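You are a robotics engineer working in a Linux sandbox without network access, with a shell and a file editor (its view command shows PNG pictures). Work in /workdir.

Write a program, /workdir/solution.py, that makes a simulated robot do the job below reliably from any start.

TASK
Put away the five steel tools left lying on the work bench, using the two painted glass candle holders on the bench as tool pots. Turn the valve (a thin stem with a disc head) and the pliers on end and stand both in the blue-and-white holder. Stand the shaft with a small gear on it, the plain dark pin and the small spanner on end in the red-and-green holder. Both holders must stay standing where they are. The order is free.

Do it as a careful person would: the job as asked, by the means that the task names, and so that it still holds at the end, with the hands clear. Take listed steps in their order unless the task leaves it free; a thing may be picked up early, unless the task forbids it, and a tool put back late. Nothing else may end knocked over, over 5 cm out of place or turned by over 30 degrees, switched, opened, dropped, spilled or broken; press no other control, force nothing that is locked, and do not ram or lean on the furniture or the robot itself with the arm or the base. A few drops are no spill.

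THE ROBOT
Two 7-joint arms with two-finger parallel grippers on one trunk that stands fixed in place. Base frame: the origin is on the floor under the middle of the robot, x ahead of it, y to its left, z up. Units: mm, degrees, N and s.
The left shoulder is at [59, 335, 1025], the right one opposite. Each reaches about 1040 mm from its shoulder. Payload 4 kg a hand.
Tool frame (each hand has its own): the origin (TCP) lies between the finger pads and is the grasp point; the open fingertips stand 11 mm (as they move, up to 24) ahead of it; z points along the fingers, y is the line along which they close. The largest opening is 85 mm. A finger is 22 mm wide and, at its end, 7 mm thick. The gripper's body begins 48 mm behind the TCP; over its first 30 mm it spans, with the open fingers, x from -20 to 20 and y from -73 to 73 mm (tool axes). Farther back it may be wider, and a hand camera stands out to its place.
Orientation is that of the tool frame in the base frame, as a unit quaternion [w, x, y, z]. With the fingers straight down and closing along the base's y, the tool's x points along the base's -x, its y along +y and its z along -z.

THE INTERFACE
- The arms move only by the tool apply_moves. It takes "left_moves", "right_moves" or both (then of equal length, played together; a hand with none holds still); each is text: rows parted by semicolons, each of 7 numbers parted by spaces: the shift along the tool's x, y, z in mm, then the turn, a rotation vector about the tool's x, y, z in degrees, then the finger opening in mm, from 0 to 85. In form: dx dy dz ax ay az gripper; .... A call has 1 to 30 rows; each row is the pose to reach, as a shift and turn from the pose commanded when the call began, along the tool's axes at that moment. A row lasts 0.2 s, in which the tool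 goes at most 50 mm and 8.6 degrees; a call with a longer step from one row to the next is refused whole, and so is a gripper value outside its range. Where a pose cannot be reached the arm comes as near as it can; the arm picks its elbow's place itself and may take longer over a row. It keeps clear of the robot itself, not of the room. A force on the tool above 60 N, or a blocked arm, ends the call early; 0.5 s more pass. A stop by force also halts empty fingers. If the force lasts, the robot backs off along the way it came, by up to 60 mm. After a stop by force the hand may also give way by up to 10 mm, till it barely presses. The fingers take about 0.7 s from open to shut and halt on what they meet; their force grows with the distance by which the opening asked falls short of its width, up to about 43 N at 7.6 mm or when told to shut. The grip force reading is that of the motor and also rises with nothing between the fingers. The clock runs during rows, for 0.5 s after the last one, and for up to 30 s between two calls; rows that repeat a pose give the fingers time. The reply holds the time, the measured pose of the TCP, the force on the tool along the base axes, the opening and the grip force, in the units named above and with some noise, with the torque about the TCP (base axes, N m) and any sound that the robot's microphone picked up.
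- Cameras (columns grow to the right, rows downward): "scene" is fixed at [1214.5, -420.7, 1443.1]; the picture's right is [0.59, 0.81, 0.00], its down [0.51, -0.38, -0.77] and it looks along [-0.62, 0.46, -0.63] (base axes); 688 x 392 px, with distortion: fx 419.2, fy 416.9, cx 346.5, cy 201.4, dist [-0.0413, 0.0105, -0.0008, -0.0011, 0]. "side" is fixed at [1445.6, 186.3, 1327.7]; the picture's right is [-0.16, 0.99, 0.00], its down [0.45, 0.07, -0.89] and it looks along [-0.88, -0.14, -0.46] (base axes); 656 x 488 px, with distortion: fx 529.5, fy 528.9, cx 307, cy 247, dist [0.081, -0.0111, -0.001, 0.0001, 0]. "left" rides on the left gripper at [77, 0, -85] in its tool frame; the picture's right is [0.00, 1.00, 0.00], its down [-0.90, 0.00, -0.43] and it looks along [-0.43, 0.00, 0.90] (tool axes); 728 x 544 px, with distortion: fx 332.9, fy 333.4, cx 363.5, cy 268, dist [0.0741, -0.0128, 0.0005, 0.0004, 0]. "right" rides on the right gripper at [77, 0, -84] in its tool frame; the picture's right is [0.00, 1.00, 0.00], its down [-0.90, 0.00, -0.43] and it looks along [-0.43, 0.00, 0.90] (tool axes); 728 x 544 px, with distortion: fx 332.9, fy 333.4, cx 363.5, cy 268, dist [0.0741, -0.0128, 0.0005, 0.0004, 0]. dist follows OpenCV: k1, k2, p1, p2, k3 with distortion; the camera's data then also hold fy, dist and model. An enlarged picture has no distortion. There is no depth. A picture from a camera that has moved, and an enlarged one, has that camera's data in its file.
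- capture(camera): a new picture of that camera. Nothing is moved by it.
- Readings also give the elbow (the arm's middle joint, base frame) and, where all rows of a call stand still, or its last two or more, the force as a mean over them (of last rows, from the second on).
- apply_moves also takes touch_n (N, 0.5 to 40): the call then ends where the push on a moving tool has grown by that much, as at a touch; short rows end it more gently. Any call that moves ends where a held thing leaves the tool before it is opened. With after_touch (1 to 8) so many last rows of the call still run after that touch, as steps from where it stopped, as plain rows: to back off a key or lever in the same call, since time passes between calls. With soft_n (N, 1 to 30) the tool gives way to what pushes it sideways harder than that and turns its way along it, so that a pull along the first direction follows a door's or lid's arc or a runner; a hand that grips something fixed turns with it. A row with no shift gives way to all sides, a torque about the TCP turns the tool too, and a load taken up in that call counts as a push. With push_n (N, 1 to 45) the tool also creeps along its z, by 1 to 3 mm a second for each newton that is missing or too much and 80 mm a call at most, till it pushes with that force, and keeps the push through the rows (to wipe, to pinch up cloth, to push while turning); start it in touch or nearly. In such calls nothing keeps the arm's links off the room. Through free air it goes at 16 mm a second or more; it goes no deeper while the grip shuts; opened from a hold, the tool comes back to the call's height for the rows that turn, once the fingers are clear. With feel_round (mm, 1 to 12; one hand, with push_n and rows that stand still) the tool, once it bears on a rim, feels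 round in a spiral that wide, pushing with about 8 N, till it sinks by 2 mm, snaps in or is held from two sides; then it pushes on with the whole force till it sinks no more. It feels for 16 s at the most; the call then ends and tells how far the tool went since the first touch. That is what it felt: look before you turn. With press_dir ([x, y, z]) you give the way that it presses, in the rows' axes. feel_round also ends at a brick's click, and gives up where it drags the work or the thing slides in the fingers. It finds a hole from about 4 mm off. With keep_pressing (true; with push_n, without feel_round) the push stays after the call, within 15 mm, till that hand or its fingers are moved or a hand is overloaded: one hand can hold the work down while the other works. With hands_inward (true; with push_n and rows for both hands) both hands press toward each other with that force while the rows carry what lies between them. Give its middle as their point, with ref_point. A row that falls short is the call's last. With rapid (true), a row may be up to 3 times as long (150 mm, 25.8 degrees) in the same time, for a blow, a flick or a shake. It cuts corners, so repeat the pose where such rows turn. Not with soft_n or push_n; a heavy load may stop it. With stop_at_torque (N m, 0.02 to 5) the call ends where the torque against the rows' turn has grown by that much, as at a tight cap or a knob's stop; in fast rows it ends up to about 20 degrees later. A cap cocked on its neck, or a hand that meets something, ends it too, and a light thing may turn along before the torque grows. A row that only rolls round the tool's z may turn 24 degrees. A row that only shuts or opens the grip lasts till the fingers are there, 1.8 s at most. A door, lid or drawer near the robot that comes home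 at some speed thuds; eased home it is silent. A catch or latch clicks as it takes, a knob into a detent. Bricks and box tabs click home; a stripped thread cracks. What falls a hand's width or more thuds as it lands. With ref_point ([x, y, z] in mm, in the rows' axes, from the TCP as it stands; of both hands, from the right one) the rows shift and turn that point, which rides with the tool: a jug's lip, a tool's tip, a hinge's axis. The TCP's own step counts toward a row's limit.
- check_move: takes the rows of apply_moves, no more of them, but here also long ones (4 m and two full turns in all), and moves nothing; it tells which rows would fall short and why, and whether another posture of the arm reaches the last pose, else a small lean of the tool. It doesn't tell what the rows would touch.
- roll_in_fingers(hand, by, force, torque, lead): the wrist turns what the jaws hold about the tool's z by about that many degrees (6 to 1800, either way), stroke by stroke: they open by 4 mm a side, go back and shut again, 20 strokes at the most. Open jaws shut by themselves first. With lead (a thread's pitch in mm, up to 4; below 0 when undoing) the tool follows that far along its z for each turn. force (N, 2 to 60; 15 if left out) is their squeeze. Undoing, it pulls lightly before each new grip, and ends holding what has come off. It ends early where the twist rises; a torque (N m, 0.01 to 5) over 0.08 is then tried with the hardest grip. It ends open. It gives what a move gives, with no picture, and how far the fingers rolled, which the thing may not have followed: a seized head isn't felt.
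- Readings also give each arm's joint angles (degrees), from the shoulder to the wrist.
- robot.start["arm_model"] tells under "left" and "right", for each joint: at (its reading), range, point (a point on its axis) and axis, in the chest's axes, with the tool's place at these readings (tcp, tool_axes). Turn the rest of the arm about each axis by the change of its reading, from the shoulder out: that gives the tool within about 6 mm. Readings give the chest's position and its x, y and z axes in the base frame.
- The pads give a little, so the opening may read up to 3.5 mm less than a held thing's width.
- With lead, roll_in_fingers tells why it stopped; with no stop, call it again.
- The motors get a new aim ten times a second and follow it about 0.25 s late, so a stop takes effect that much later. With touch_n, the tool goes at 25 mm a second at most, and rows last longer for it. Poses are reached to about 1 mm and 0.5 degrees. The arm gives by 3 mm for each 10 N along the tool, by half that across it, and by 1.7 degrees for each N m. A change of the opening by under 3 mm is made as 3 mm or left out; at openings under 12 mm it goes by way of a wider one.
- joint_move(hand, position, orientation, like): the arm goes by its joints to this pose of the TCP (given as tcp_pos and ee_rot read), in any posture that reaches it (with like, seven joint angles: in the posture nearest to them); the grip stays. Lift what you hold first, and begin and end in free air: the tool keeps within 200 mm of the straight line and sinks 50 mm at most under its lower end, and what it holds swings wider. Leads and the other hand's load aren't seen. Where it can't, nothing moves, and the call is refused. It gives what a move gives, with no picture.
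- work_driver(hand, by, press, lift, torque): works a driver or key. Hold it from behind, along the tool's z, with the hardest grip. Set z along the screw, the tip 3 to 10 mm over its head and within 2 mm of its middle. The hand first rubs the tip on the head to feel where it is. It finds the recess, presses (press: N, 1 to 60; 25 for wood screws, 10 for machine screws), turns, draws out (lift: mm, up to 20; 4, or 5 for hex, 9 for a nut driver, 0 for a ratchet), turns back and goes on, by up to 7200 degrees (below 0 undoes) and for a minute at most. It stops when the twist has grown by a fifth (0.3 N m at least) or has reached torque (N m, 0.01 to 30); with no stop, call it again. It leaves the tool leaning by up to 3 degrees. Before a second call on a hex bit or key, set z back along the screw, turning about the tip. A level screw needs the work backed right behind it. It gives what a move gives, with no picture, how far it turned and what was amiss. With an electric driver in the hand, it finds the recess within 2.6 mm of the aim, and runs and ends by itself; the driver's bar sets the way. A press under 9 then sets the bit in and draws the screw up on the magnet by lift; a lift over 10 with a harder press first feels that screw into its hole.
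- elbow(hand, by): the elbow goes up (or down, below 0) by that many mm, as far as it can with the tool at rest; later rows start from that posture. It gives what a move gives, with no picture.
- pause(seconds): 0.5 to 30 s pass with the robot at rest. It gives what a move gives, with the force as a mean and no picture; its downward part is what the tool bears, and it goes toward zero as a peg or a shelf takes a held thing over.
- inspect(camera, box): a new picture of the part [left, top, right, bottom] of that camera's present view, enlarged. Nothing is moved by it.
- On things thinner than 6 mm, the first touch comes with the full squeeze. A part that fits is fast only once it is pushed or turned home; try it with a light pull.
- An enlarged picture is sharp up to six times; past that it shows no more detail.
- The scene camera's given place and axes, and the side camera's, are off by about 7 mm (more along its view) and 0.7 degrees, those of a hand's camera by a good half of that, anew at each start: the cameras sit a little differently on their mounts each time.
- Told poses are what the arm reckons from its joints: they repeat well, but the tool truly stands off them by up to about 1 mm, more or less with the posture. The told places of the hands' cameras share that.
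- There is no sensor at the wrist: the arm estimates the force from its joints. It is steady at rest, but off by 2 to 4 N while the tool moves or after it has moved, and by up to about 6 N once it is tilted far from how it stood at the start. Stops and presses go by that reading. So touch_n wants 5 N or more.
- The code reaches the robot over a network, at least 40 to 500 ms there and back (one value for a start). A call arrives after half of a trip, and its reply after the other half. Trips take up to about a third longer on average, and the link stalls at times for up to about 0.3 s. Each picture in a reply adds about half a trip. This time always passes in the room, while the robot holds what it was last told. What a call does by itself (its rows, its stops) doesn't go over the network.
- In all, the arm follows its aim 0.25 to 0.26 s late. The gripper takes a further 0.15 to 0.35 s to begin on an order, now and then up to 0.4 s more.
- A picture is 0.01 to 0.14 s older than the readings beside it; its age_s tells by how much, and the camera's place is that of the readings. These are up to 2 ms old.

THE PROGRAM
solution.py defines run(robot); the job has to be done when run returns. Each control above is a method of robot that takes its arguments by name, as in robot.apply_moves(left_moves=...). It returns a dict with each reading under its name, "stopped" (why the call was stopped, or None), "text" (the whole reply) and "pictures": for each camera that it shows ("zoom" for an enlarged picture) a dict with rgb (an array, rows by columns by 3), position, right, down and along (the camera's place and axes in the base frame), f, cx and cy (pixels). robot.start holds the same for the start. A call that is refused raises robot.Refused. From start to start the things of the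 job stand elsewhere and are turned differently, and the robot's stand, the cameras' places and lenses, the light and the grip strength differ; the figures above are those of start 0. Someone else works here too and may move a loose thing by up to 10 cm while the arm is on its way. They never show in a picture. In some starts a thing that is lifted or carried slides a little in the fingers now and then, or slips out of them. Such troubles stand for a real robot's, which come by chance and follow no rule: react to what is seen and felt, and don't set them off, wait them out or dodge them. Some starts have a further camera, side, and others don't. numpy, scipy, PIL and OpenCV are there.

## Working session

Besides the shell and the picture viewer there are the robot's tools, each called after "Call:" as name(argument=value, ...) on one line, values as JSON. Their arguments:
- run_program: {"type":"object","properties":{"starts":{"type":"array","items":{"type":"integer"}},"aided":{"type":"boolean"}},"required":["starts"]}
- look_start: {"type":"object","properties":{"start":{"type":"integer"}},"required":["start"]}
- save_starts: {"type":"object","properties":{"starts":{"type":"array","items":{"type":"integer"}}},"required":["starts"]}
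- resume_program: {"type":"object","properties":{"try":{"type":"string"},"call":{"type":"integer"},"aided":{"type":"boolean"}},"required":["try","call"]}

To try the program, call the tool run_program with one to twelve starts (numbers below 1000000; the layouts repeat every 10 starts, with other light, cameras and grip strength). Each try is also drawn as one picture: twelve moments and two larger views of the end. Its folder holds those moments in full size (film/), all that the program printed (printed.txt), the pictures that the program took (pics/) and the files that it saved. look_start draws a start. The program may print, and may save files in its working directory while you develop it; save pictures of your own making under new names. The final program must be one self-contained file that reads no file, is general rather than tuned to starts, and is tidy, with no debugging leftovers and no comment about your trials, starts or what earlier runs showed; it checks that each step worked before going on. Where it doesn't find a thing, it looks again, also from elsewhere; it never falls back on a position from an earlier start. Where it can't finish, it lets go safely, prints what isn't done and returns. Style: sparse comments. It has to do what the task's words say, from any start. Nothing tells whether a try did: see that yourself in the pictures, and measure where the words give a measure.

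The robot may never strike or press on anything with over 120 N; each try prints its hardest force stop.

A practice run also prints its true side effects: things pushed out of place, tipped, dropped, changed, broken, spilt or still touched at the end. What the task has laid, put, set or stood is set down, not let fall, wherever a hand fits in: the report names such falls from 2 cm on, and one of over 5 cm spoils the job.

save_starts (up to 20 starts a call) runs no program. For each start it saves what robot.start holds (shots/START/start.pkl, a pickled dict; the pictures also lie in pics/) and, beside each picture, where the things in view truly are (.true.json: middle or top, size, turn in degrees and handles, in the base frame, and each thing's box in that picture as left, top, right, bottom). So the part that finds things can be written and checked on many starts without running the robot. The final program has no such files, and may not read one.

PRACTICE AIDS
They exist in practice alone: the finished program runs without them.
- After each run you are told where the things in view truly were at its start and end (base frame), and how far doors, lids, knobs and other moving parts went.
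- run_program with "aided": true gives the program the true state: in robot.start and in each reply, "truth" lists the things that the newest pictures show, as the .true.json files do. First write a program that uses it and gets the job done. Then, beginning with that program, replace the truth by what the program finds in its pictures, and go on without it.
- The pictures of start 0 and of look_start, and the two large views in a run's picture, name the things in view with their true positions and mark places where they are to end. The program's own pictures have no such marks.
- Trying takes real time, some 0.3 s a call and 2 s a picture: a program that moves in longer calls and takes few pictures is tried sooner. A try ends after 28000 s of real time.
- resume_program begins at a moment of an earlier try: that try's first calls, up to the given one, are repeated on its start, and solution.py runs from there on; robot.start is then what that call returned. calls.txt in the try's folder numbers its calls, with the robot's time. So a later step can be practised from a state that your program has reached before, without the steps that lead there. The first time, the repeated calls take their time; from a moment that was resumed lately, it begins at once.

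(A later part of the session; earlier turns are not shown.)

```bash
cd /workdir && wc -l src/* dev/* && cat src/10_geo.py src/20_arm.py
```

```text
  122 src/10_geo.py
  181 src/20_arm.py
  148 src/30_view.py
  156 src/40_find.py
  241 src/50_plan.py
   39 dev/base.py
   39 dev/base0.py
  111 dev/cam.py
   25 dev/e1.py
   35 dev/e2.py
   96 dev/e3.py
   18 dev/e4.py
  120 dev/geo.py
   43 dev/kin.py
    9 dev/lib.py
   17 dev/mont.py
   28 dev/sim.py
   12 dev/t1.py
   25 dev/t2.py
   24 dev/t3.py
   20 dev/t4.py
   16 dev/t5.py
 1525 total
import numpy as np
from scipy.spatial.transform import Rotation as Rot

UP = np.array([0., 0, 1])


def unit(v):
    return v / np.linalg.norm(v, axis=-1, keepdims=True)


def heading(degrees):
    a = np.radians(degrees)
    return np.array([np.cos(a), np.sin(a), 0])


def turn(axis, degrees):
    return Rot.from_rotvec(np.multiply.outer(degrees, axis), degrees=True).as_matrix()


def pose(rot, pos):
    T = np.eye(4)
    T[:3, :3], T[:3, 3] = rot, pos
    return T


def shifted(T, by):
    return pose(T[:3, :3], T[:3, 3] + by)


def carry(T, points):
    return points @ np.swapaxes(T[..., :3, :3], -1, -2) + T[..., None, :3, 3]


def loft(sections, half_thickness=None, sides=12):
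    """Convex pieces along x between sections (x, y, half width); round unless a thickness is given."""
    a = np.arange(sides) * 2 * np.pi / sides
    if half_thickness:
        rings = [np.array([[x, y + i * r, k * half_thickness] for i, k in ((1, 1), (-1, 1), (-1, -1), (1, -1))]) for x, y, r in sections]
    else:
        rings = [np.column_stack([np.full(sides, x), y + r * np.cos(a), r * np.sin(a)]) for x, y, r in sections]
    return [np.array(pair, float) for pair in zip(rings, rings[1:]) if pair[0][0, 0] != pair[1][0, 0]]


def mirrored(pieces):
    return pieces + [p * [1, -1, 1] for p in pieces]


def skin(pieces, step=5):
    out = []
    for a, b in pieces:
        n = int(np.linalg.norm(b - a, axis=1).max() / step) + 2
        out += [a + t * (b - a) for t in np.linspace(0, 1, n)]
    points = np.vstack(out)
    return points[np.unique(np.round(points / 3.5), axis=0, return_index=True)[1]]


class Tool:
    """Its long axis is x. grips: (end that goes down, x of the pinch, width there, cost)."""

    def __init__(self, name, holder, pieces, height, grips, offsets, flat=False, slope=0, stands=False, best_lean=35):
        self.name, self.holder, self.pieces, self.grips, self.offsets = name, holder, pieces, grips, offsets
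        self.height, self.flat, self.slope, self.stands, self.best_lean = height, flat, slope, stands, best_lean
        self.points = skin(pieces)
        self.half = max(p[..., 0].max() for p in pieces)
        self.pose, self.stored = None, False

    def lying(self, x, y, yaw, bench):
        return pose(turn(UP, yaw) @ turn([0, 1, 0], self.slope), [x, y, bench + self.height])


def make_tools():
    shaft = loft([(-56.5, 0, 4.5), (-44, 0, 4.5), (-44, 0, 3.6), (-14, 0, 3.6), (-14, 0, 6), (-10, 0, 6), (-10, 0, 11.5),
                  (8.5, 0, 11.5), (8.5, 0, 6), (16, 0, 6), (16, 0, 4), (56.5, 0, 4)])
    pin = loft([(-46.5, 0, 4.6), (46.5, 0, 4.4)])
    spanner = (loft([(-34, 0, 11.8), (-27, 0, 11.2), (-16, 0, 5), (49, 0, 4.5)], 2)
               + mirrored(loft([(-49, 6.7, 1), (-43, 8.2, 2.5), (-34, 8.7, 3.1)], 2)))
    valve = loft([(-54, 0, 17.5), (-51, 0, 17.5), (-47.5, 0, 10), (-42.5, 0, 3.8), (-35, 0, 2.9), (54, 0, 2.8)], sides=16)
    pliers = (loft([(-78, 0, 4.5), (-64, 0, 9), (-54, 0, 9.7), (-35, 0, 9.7), (-26, 0, 7.5)], 4)
              + mirrored(loft([(-26, 5, 3.2), (-10, 7, 3.2), (10, 10.8, 3.2), (30, 13.6, 3), (50, 14.6, 3), (78, 14.3, 2.8)])))
    return [
        Tool('gear shaft', 'red', shaft, 11.5, [(1, -36, 7.2, 0), (-1, 40, 8, 0)], (4, 9)),
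        Tool('pin', 'red', pin, 4.7, [(1, -37, 9, 0), (-1, 37, 9, 0)], (5, 10, 15)),
        Tool('spanner', 'red', spanner, 2, [(1, -33, 23.6, 0), (-1, 37, 9, 0)], (5, 10, 15), flat=True),
        Tool('valve', 'blue', valve, 10.2, [(-1, 34, 5.6, 0)], (-8,), slope=8, stands=True),
        Tool('pliers', 'blue', pliers, 4, [(-1, 26, 32.5, 0), (-1, 14, 29, 1.5), (1, -44, 19.4, 8)], (12, 16), flat=True, best_lean=15)]


class Holder:
    HEIGHT, FLOOR = 75, 6

    def __init__(self, name, scale):
        self.name, self.centre = name, None
        self.levels = np.array([0., 4, 14, 28, 48, 75])
        self.radii = np.array([31., 33.5, 37, 39, 38.2, 35]) * scale
        self.mouth = self.radii[-1] - 3
        rings = loft([(z, 0, r) for z, r in zip(self.levels, self.radii)], sides=32)
        self.pieces = [np.vstack(rings)[..., [1, 2, 0]]]

    def distance(self, points):
        d = points - self.centre
        z = d[..., 2]
        wall = np.abs(np.hypot(d[..., 0], d[..., 1]) - np.interp(z, self.levels, self.radii) + 1.5) - 1.5
        return np.where(z > self.HEIGHT, np.hypot(np.maximum(wall, 0), z - self.HEIGHT), wall)


def tip_ahead(opening):
    return 24 - 57 * (1 - np.sqrt(1 - (opening / 114 - 0.093) ** 2))


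def hand_balls(opening):
    """The hand as balls (x, y, z, radius) in the tool frame."""
    y, tip = opening / 2, tip_ahead(opening)
    side = [(x, y + k, tip - 1, 1) for x in (-10, -3, 3, 10) for k in (1, 6)]
    side += [(x, y + r, tip - back, r) for x in (-1, 0, 1) for back, r in ((4, 3.5), (9, 3.5), (14, 3.8), (20, 4.2), (26, 5), (33, 6))
             for x in [x * (11 - r)]]
    for t in np.linspace(0, 1, 4):
        side += [(x, (1 - t) * (y + 12) + t * (50 + y / 4), (1 - t) * (tip - 46) - t * 68, 11) for x in (-8, 8)]
    side += [(x, k, -62, 14) for x in (-6, 6) for k in (10, 30)] + [(0, 45, -85, 22), (0, 18, -90, 26)]
    side = np.array(side, float)
    body = [(0, 0, -112, 40), (0, 0, -145, 46), (0, 0, -185, 48), (0, 0, -230, 48), (0, 0, -275, 50), (0, 0, -310, 52),
            (82, 0, -94, 21), (58, 0, -112, 14), (-42, 0, -120, 22)]
    return np.vstack([side, side * [1, -1, 1, 1], body])
import numpy as np
from scipy.spatial.transform import Rotation as Rot

WRIST = 310
REACH = 716
CAMERA = np.array([77., 0, -85])


class Trouble(Exception):
    pass


class Chain:
    """Kinematics of one arm, for many postures at once."""
    SEEDS = np.radians([[0, 40, -40, 80, j5, j6, j7] for j5 in (-120, 0, 120) for j6 in (-55, 55) for j7 in (-100, 100)])

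    def __init__(self, model, chest, axes):
        A = np.array(axes, float).T
        self.at = np.radians(model['at'])
        self.low, self.high = np.radians(model['range']).T
        self.point = np.array(model['point']) @ A.T + chest
        self.axis = unit(np.array(model['axis']) @ A.T)
        self.tool = pose(Rot.from_matrix(A @ np.array(model['tool_axes']).T).as_matrix(), A @ model['tcp'] + chest)
        self.skew = [np.cross(np.eye(3), a) for a in self.axis]
        self.shoulder = self.point[1]

    def forward(self, q):
        T = np.tile(np.eye(4), (len(q), 1, 1))
        R, t, points, axes = T[:, :3, :3], T[:, :3, 3], [], []
        for i, K in enumerate(self.skew):
            points.append(R @ self.point[i] + t)
            axes.append(R @ self.axis[i])
            a = (q[:, i] - self.at[i])[:, None, None]
            R = R @ (np.eye(3) + np.sin(a) * K + (1 - np.cos(a)) * (K @ K))
            t = points[-1] - R @ self.point[i]
        T[:, :3, :3], T[:, :3, 3] = R, t
        return T @ self.tool, np.stack(points, 1), np.stack(axes, 1)

    def solve(self, goal, q, steps=14, elbow=None):
        for k in range(steps):
            T, points, axes = self.forward(q)
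            e = np.hstack([(goal[..., :3, 3] - T[:, :3, 3]) / 300,
                           Rot.from_matrix(goal[..., :3, :3] @ T[:, :3, :3].transpose(0, 2, 1)).as_rotvec()])
            size = np.linalg.norm(e, axis=1)
            e *= np.minimum(1, 0.5 / (size + 1e-9))[:, None]
            J = np.concatenate([np.cross(axes, T[:, None, :3, 3] - points) / 300, axes], 2)
            pull = np.zeros(q.shape)
            if elbow is not None and k < steps - 6:
                pull[:, 2] = 0.25 * (elbow - q[:, 2])
            Jt = J.transpose(0, 2, 1)
            step = J @ np.linalg.solve(Jt @ J + 5e-4 * np.eye(6), e[..., None] - Jt @ pull[..., None])
            q = np.clip(q + pull + step[..., 0], self.low + 0.05, self.high - 0.05)
        return q, size < 0.005

    def stretch(self, T):
        return np.linalg.norm(T[..., :3, 3] - WRIST * T[..., :3, 2] - self.shoulder, axis=-1)

    def drawn_in(self, T, reach=REACH):
        d = T[:3, 3] - WRIST * T[:3, 2] - self.shoulder
        flat = np.hypot(d[0], d[1])
        return shifted(T, -d * [1, 1, 0] / flat * max(0, flat - np.sqrt(max(reach ** 2 - d[2] ** 2, 0))))

    def postures(self, poses, near):
        """Postures at the first pose from which straight moves lead through the others: (cost, first, last), best first."""
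        seeds = np.vstack([near, np.tile(self.SEEDS, (3, 1))])
        elbow = np.radians(np.r_[-40, np.repeat([-60, -35, -10], len(self.SEEDS))])
        first, ok = self.solve(poses[0], seeds, 32, elbow)
        first = first[ok]
        q, cost = first, self.strain(first)
        for T in between(poses, 45)[1:]:
            if not len(q):
                break
            nxt, ok = self.solve(T, q, 6)
            ok &= np.abs(nxt - q).max(1) < 0.6
            first, q, cost = first[ok], nxt[ok], np.maximum(cost, self.strain(nxt))[ok]
        cost = cost + 0.6 * np.linalg.norm(first - near, axis=1)
        out = []
        for i in np.argsort(cost):
            if all(np.abs(first[i] - f).max() > 0.2 for _, f, _ in out):
                out.append((cost[i], first[i], q[i]))
        return out

    def strain(self, q):
        room = np.minimum(q - self.low, self.high - q)
        limits = np.maximum(0, 0.4 - room).sum(1) * 12
        straight_wrist = np.maximum(0, 0.35 - np.abs(q[:, 5])) * 8
        return limits + straight_wrist + np.abs(q[:, 2] + 0.6) + 10 * np.maximum(0, np.abs(q[:, 0]) - 1.4)

    def balls(self, q, opening, held=None):
        """Centres and radii of balls that cover forearm, hand and held points."""
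        T, joints, _ = self.forward(q)
        hand = hand_balls(opening)
        if held is not None:
            hand = np.vstack([hand, np.c_[held, np.full(len(held), 8)]])
        links = [joints[:, a] + t * (joints[:, b] - joints[:, a]) for a, b in ((1, 3), (3, 5)) for t in (0.4, 0.6, 0.8, 1)]
        return np.concatenate([carry(T, hand[:, :3]), np.stack(links, 1)], 1), np.r_[hand[:, 3], np.full(len(links), 58)]


def between(poses, step):
    out = [poses[0]]
    for a, b in zip(poses, poses[1:]):
        rotation = Rot.from_matrix(b[:3, :3] @ a[:3, :3].T).as_rotvec()
        n = int(max(np.linalg.norm(b[:3, 3] - a[:3, 3]), 200 * np.linalg.norm(rotation)) / step) + 1
        out += [pose(Rot.from_rotvec(t * rotation).as_matrix() @ a[:3, :3], a[:3, 3] + t * (b[:3, 3] - a[:3, 3]))
                for t in np.arange(1, n + 1) / n]
    return np.array(out)


class Arm:
    def __init__(self, robot, name, readings):
        self.robot, self.name, self.readings = robot, name, readings
        self.side = 1 if name == 'left' else -1
        self.chain = Chain(robot.start['arm_model'][name], np.array(robot.start['chest position']), robot.start['chest axes'])
        self.opening, self.mount = 85, np.zeros(6)
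        self.tool, self.held = None, None

    def read(self, key):
        return np.array(self.readings[f'{self.name}_{key}'], float)

    @property
    def pose(self):
        return pose(Rot.from_quat(np.roll(self.read('ee_rot'), -1)).as_matrix(), self.read('tcp_pos'))

    @property
    def joints(self):
        return np.radians(self.read('joint angles'))

    @property
    def width(self):
        return float(self.read('width'))

    def call(self, control, **arguments):
        try:
            reply = control(**arguments)
        except self.robot.Refused as why:
            raise Trouble(f'a move was refused ({why})')
        self.readings.update(reply)
        return reply['stopped']

    def rows(self, rows, **options):
        text = ';'.join(' '.join(f'{v:.2f}' for v in (*row, self.opening)) for row in rows)
        return self.call(self.robot.apply_moves, **{f'{self.name}_moves': text}, **options)

    def line(self, goal, step=25, **options):
        """Goes straight to the pose; tells why it was stopped, if it was."""
        while True:
            d = np.linalg.inv(self.pose) @ goal
            move = np.r_[d[:3, 3], Rot.from_matrix(d[:3, :3]).as_rotvec(degrees=True)]
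            n = int(max(np.linalg.norm(move[:3]) / step, np.linalg.norm(move[3:]) / 5)) + 1
            before = self.pose
            stopped = self.rows([move * (i + 1) / n for i in range(min(n, 30))], **options)
            if stopped or n <= 30:
                return stopped
            if np.abs(self.pose - before).max() < 0.3:
                return 'the arm makes no way'

    def go(self, goal, step=25, **options):
        stopped = self.line(goal, step, **options)
        if stopped or np.linalg.norm(self.pose[:3, 3] - goal[:3, 3]) > 6:
            raise Trouble(f'the {self.name} hand fell short ({stopped})')

    def nudge(self, by):
        return self.rows([np.r_[by @ self.pose[:3, :3], 0, 0, 0]])

    def fingers(self, opening):
        self.opening = min(opening, 85)
        return self.rows(np.zeros((2, 6)))

    def swing(self, q, goal=None):
        if goal is None:
            goal = self.chain.forward(q[None])[0][0]
        stopped = self.call(self.robot.joint_move, hand=self.name, position=goal[:3, 3].tolist(), like=np.degrees(q).tolist(),
                            orientation=np.roll(Rot.from_matrix(goal[:3, :3]).as_quat(), 1).tolist())
        if stopped:
            raise Trouble(f'the {self.name} arm was stopped ({stopped})')


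def camera_at(place, azimuth, tilt, roll):
    """Hand pose with its camera at a place; the fingers lean from straight down toward the azimuth."""
    R = turn(UP, azimuth) @ turn([0, -1, 0], tilt) @ np.diag([-1., 1, -1]) @ turn(UP, roll)
    return pose(R, np.array(place) - R @ CAMERA)
```

```bash
cd /workdir && cat src/30_view.py src/40_find.py
```

```text
import cv2
import numpy as np
from scipy.optimize import least_squares
from scipy.spatial.transform import Rotation as Rot


def ramp(x, low, high):
    return np.clip((x - low) / (high - low), 0, 1)


def grid(xs, ys, z):
    X, Y = np.meshgrid(xs, ys, indexing='ij')
    return np.stack([X, Y, np.full(X.shape, z)], -1).astype(np.float32)


def lookup(image, px):
    flat = px.reshape(-1, 2).astype(np.float32)
    block = np.resize(flat, (-(-len(flat) // 1024), 1024, 2))
    out = cv2.remap(image, block, None, cv2.INTER_LINEAR, borderMode=cv2.BORDER_REPLICATE)
    return out.reshape(-1, *image.shape[2:])[:len(flat)].reshape(*px.shape[:-1], *image.shape[2:])


class View:
    """A hand camera's picture; the mount is the camera's offset (mm, degrees) from its told pose."""

    def __init__(self, picture, hand, mount):
        self.rgb, self.hand = picture['rgb'], hand
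        self.focal = np.array([picture['f'], picture.get('fy', picture['f'])], float)
        self.middle = np.array([picture['cx'], picture['cy']], float)
        self.dist = np.array(picture.get('dist', np.zeros(5)), float)
        self.told_pos = np.array(picture['position'], float)
        self.told_rot = Rot.from_matrix(np.column_stack([picture[k] for k in ('right', 'down', 'along')])).as_matrix()
        self.set_mount(mount)
        self.free = np.ones(self.rgb.shape[:2], np.float32)
        self.free[[0, -1]] = self.free[:, [0, -1]] = 0

    def set_mount(self, mount):
        self.pos = self.told_pos + self.told_rot @ mount[:3]
        self.rot = self.told_rot @ Rot.from_rotvec(mount[3:], degrees=True).as_matrix()

    def project(self, points):
        c = (points - self.pos) @ self.rot
        depth = np.maximum(c[..., 2], 1e-3)
        x, y = np.clip(c[..., 0] / depth, -1.6, 1.6), np.clip(c[..., 1] / depth, -1.6, 1.6)
        k1, k2, p1, p2 = self.dist[:4]
        r = x * x + y * y
        g = 1 + r * (k1 + r * k2)
        return np.stack([x * g + 2 * p1 * x * y + p2 * (r + 2 * x * x),
                         y * g + p1 * (r + 2 * y * y) + 2 * p2 * x * y], -1) * self.focal + self.middle

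    def scale(self, points):
        return self.focal[0] / np.maximum((points - self.pos) @ self.rot[:, 2], 20)

    def rays(self, points):
        c = (points - self.pos) @ self.rot
        return c / c[:, 2:]

    def on_plane(self, rays, z):
        d = rays @ self.rot.T
        return self.pos[:2] + d[:, :2] * ((z - self.pos[2]) / d[:, 2:])

    def hide(self, centres, radii):
        for px, r in zip(self.project(centres), radii * self.scale(centres)):
            cv2.circle(self.free, (int(px[0]), int(px[1])), int(r), 0, -1)

    def sample(self, image, points):
        px = self.project(points)
        return lookup(image, px), lookup(self.free, px) > 0.99

    def bench_colours(self, bench):
        colours, seen = self.sample(self.rgb, grid(np.arange(600, 900, 4.), np.arange(-600, 600, 4.), bench))
        return colours[seen]

    def set_wood(self, wood):
        """Brightness and blue-to-red ratio against the bench's; shadows hardly change that ratio."""
        log = np.log(cv2.GaussianBlur(self.rgb.astype(np.float32), (0, 0), 0.6) + 6) - np.log(wood + 6).astype(np.float32)
        like = (np.abs(log[..., 2] - log[..., 0]) < 0.13) & (np.abs(log[..., 1]) < 0.6)
        if like.mean() > 0.05:
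            log -= np.median(log[like], 0)
        light, blue = log[..., :2].mean(-1), log[..., 2] - log[..., 0]
        self.colour = np.dstack([np.maximum(light, -1.2) * 0.7, blue * ramp(light, -2.2, -1.2)])
        brown = ramp(-blue, 0.35, 0.6) * ramp(-light, 0.2, 0.45)
        steel = np.maximum(ramp(blue, 0.1, 0.32), ramp(-light, 0.55, 1.05) * (1 - brown))
        self.maps = {'steel': steel, 'red': brown, 'blue': np.maximum(ramp(blue, 0.06, 0.2), ramp(-blue, 0.1, 0.3) * ramp(light, -0.45, -0.3)),
                     'wood': ramp(-np.abs(blue), -0.2, -0.12) * ramp(light, -0.8, -0.6)}


def texture(view, points, fine):
    grey, seen = view.sample(np.log(view.rgb.mean(-1, dtype=np.float32) + 12), points)
    return cv2.GaussianBlur(grey, (0, 0), fine) - cv2.GaussianBlur(grey, (0, 0), 5), seen


def peak(three):
    a, b, c = three
    return 0.5 * (a - c) / min(a - 2 * b + c, -1e-9)


class Calibration:
    """Both hand cameras' mounts and the bench's height, from patches of the bench seen in several views."""
    SPREAD = np.tile([3, 3, 6, 0.5, 0.5, 0.5], 2)

    def __init__(self, views):
        self.views = views
        self.x = np.r_[np.zeros(12), max(np.arange(680., 921, 8), key=self.agreement)]
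        for reach, scale in ((20, 2.0), (6, 0.6), (3, 0.35)):
            self.match(reach)
            self.fit(scale)

    def mount(self, hand):
        return self.x[:6] if hand == 'left' else self.x[6:12]

    def agreement(self, z):
        maps = [texture(v, grid(np.arange(560, 960, 4.), np.arange(-560, 560, 4.), z), 1.2) for v in self.views]
        t = np.array([np.clip(m, -0.1, 0.1) * seen for m, seen in maps])
        own = (t ** 2).sum(0)
        return (t.sum(0) ** 2 - own).sum() / ((own * (sum(seen.astype(int) for _, seen in maps) - 1)).sum() + 1e-9)

    def match(self, reach, half=14):
        points = grid(np.arange(480, 1000.), np.arange(-650, 650.), self.x[12])
        maps = [texture(v, points, 1.0) for v in self.views]
        wide = half + reach
        inner = [cv2.erode(seen.astype(np.uint8), np.ones((2 * wide + 3,) * 2, np.uint8), borderValue=0) for _, seen in maps]
        self.pairs = []
        for a, b in ((a, b) for a in range(len(maps)) for b in range(a)):
            corners = cv2.goodFeaturesToTrack(np.clip(maps[a][0], -0.08, 0.08), 60, 0.01, 18, mask=inner[a] & inner[b], blockSize=11)
            found = []
            for j, i in [] if corners is None else corners[:, 0].astype(int):
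                score = cv2.matchTemplate(maps[b][0][i - wide:i + wide + 1, j - wide:j + wide + 1],
                                          maps[a][0][i - half:i + half + 1, j - half:j + half + 1], cv2.TM_CCOEFF_NORMED)
                m, n = np.unravel_index(score.argmax(), score.shape)
                if score[m, n] > 0.7 and 0 < m < 2 * reach and 0 < n < 2 * reach:
                    shift = [m - reach + peak(score[m - 1:m + 2, n]), n - reach + peak(score[m, n - 1:n + 2]), 0]
                    found.append((points[i, j], points[i, j] + shift))
            if found:
                found, va, vb = np.array(found), self.views[a], self.views[b]
                self.pairs.append((va, va.rays(found[:, 0]), vb, vb.rays(found[:, 1])))
        if sum(len(p[1]) for p in self.pairs) < 60:
            raise Trouble('the bench top was not found')

    def fit(self, scale=0.35, felt_height=None):
        def misfit(x):
            self.x = x if felt_height is None else np.r_[x[:12], felt_height]
            for v in self.views:
                v.set_mount(self.mount(v.hand))
            gaps = [(va.on_plane(ra, self.x[12]) - vb.on_plane(rb, self.x[12])).ravel() for va, ra, vb, rb in self.pairs]
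            return np.concatenate(gaps + [x[:12] / self.SPREAD * scale * 0.5])

        misfit(least_squares(misfit, self.x, loss='cauchy', f_scale=scale, x_scale=np.r_[self.SPREAD, 4]).x)
import cv2
import numpy as np


class Outline:
    """The silhouette of a thing in one view, for scoring poses near the one it was drawn at."""

    def __init__(self, view, pieces, T, spacing=2.5):
        self.view = view
        hulls, points, normals, owner = [], [], [], []
        for k, piece in enumerate(pieces):
            corners = piece.reshape(-1, 3)
            px = view.project(carry(T, corners)).astype(np.float32)
            order = cv2.convexHull(px, returnPoints=False)[:, 0]
            ends, edge = corners[order], np.roll(px[order], -1, 0) - px[order]
            length = np.linalg.norm(edge, axis=1) + 1e-6
            outward = edge[:, ::-1] * [1, -1] / length[:, None]
            hulls.append((outward, (outward * px[order]).sum(1)))
            along = np.r_[0, np.cumsum(length)]
            at = np.linspace(0, along[-1], int(along[-1] / view.scale(T[:3, 3]) / spacing) + 2)[:-1] + 1e-3
            i = np.minimum(np.searchsorted(along, at) - 1, len(order) - 1)
            points.append(ends[i] + ((at - along[i]) / length[i])[:, None] * (np.roll(ends, -1, 0) - ends)[i])
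            normals.append(outward[i])
            owner.append(np.full(len(i), k))
        points, normals, owner = np.vstack(points), np.vstack(normals), np.concatenate(owner)
        beside = view.project(carry(T, points)) + normals * view.scale(T[:3, 3])
        keep = np.ones(len(points), bool)
        for k, (outward, offset) in enumerate(hulls):
            keep &= (owner == k) | ((beside @ outward.T - offset).max(1) > 0)
        self.points, self.normals = points[keep], normals[keep]
        self.pixel = view.scale(T[:3, 3])

    def contrast(self, poses, gap, kind):
        """Per pose and point: how plain the edge is, and whether it is in sight."""
        px = self.view.project(carry(poses, self.points))
        step = self.normals * max(gap * self.pixel, 1.3)
        image = self.view.maps.get(kind, self.view.colour)
        if gap * self.pixel > 3:
            image = cv2.GaussianBlur(image, (0, 0), gap * self.pixel / 3)
        d = lookup(image, px - step) - lookup(image, px + step)
        if kind not in self.view.maps:
            d = np.tanh(np.linalg.norm(d, axis=-1) / 0.22)
        seen = lookup(self.view.free, px) > 0.99
        return d * seen, seen


def fit(views, pieces, place, start, spans, steps, kind, pull=0.0, spacing=2.5):
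    """Searches the parameters of place() on a grid round the start, then finely. Gives parameters, quality, share seen."""
    x, steps = np.array(start, float), np.array(steps, float)
    axes = [np.arange(-int(s / d), int(s / d) + 1) * d for s, d in zip(spans, steps)]
    tries = x + np.stack(np.meshgrid(*axes, indexing='ij'), -1).reshape(-1, len(x))
    cloud = np.random.default_rng(0).normal(size=(160, len(x))) * (np.arange(160) > 0)[:, None]
    for gap, width in ((2.2, 0.6), (1.6, 0.45), (1.1, 0.3), (0.8, 0.18), (0.6, 0.1), (0.6, 0)):
        outlines = [Outline(v, pieces, place(x[None])[0], spacing) for v in views]
        score = []
        for part in np.array_split(tries, len(tries) // 2000 + 1):
            poses = place(part)
            sums = np.sum([[c.sum(1) for c in o.contrast(poses, gap, kind)] for o in outlines], 0)
            total = sum(len(o.points) for o in outlines)
            score.append((sums[0] + 0.3 * (total - sums[1])) / total - pull * np.abs((part - start) / steps).sum(1))
        x = tries[np.concatenate(score).argmax()]
        tries = x + cloud * steps * width
    good, seen = np.sum([[c.sum() for c in o.contrast(place(x[None]), 1.5, kind)] for o in outlines], 0)
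    return x, good / max(seen, 1), seen / total


def poses_of(rot, pos):
    T = np.tile(np.eye(4), (len(pos), 1, 1))
    T[:, :3, :3], T[:, :3, 3] = rot, pos
    return T


def fused(views, kind, points):
    samples = [v.sample(v.maps[kind], points) for v in views]
    count = sum(seen.astype(np.float32) for _, seen in samples)
    return sum(m * seen for m, seen in samples) / np.maximum(count, 1), count


def peaks(score, count, radius):
    score = score.copy()
    for _ in range(count):
        i, j = np.unravel_index(score.argmax(), score.shape)
        yield i, j, float(score[i, j])
        cv2.circle(score, (int(j), int(i)), radius, -9, -1)


def in_sight(views, point):
    return [v for v in views if lookup(v.free, v.project(point + np.array([[30, 0, 0], [-30, 0, 0], [0, 30, 0], [0, -30, 0]]))).any()]


def area(near, span, step):
    if near is None:
        return np.arange(440, 1040, step), np.arange(-720, 720, step)
    return np.arange(near[0] - span, near[0] + span, step), np.arange(near[1] - span, near[1] + span, step)


def lying_tools(views, tool, bench, near=None, span=200, count=4, step=1.5):
    """Places where the tool may lie: (quality, pose), best first."""
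    xs, ys = area(near, span, step)
    steel, _ = fused(views, 'steel', grid(xs, ys, bench + tool.height))
    n = int((tool.half + 14) / step)
    best, yaws = np.full(steel.shape, -9, np.float32), np.zeros(steel.shape)
    for yaw in range(0, 360, 4):
        shape = np.zeros((2 * n + 1,) * 2, np.uint8)
        for piece in tool.pieces:
            corners = (piece.reshape(-1, 3) @ turn(UP, yaw).T)[:, 1::-1] / step + n
            cv2.fillConvexPoly(shape, cv2.convexHull(np.round(corners * 16).astype(np.int32)), 1, shift=4)
        band = cv2.dilate(shape, cv2.getStructuringElement(cv2.MORPH_ELLIPSE, (9, 9))) - shape
        score = cv2.filter2D(steel, -1, (shape / shape.sum() - band / band.sum()).astype(np.float32), borderType=cv2.BORDER_CONSTANT)
        yaws[score > best] = yaw
        best = np.maximum(best, score)

    def place(x):
        return poses_of(turn(UP, x[:, 2]) @ turn([0, 1, 0], tool.slope), np.c_[x[:, :2], np.full(len(x), bench + tool.height)])

    found = []
    for i, j, score in peaks(best, count, 25):
        seeing = in_sight(views, np.array([xs[i], ys[j], bench]))
        if score > 0.25 and seeing:
            fits = [fit(seeing, tool.pieces, place, [xs[i], ys[j], yaws[i, j] + flip], [3, 3, 3], [1.5, 1.5, 1.5], 'steel') for flip in (0, 180)]
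            x, quality, seen = max(fits, key=lambda f: f[1])
            found.append((quality * min(1, seen * len(seeing) / 0.75), place(x[None])[0]))
    return sorted(found, key=lambda f: -f[0])


def fit_holder(views, holder, bench, near, span):
    def place(x):
        return poses_of(np.eye(3), np.c_[x, np.full(len(x), bench)])

    x, quality, seen = fit(views, holder.pieces, place, near[:2], [span, span], [2, 2], 'edge', spacing=4)
    T = place(x[None])
    edges = [Outline(v, holder.pieces, T[0], 4).contrast(T, 2.5, holder.name) for v in views]
    tint = sum(e.sum() for e, _ in edges) / max(sum(s.sum() for _, s in edges), 1)
    return min(quality, tint) * min(1, seen * len(views) / 0.5), T[0, :3, 3]


def standing_holder(views, holder, bench, near=None, span=170, step=3.):
    """The best place for the holder: (quality, middle of its foot)."""
    xs, ys = area(near, span, step)
    n = int(75 / step)
    r = np.hypot(*np.mgrid[-n:n + 1, -n:n + 1]) * step
    wall, around = (np.abs(r - 33) < 4).astype(np.float32), (r > 55) & (r < 75)
    kernel = wall / wall.sum() - 0.6 * (around / around.sum()).astype(np.float32)
    score = 9
    for z in (12, 40, 68):
        points = grid(xs, ys, bench + z)
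        tint = fused(views, holder.name, points)[0]
        if holder.name == 'blue':
            tint = tint * (1 - fused(views, 'red', points)[0])
        score = np.minimum(score, cv2.filter2D(tint, -1, kernel))
    found = [(0, None)]
    for i, j, _ in peaks(score, 6, 14):
        seeing = in_sight(views, np.array([xs[i], ys[j], bench + 40]))
        if seeing:
            found.append(fit_holder(seeing, holder, bench, np.array([xs[i], ys[j]]), 12))
    return max(found, key=lambda f: f[0])
```

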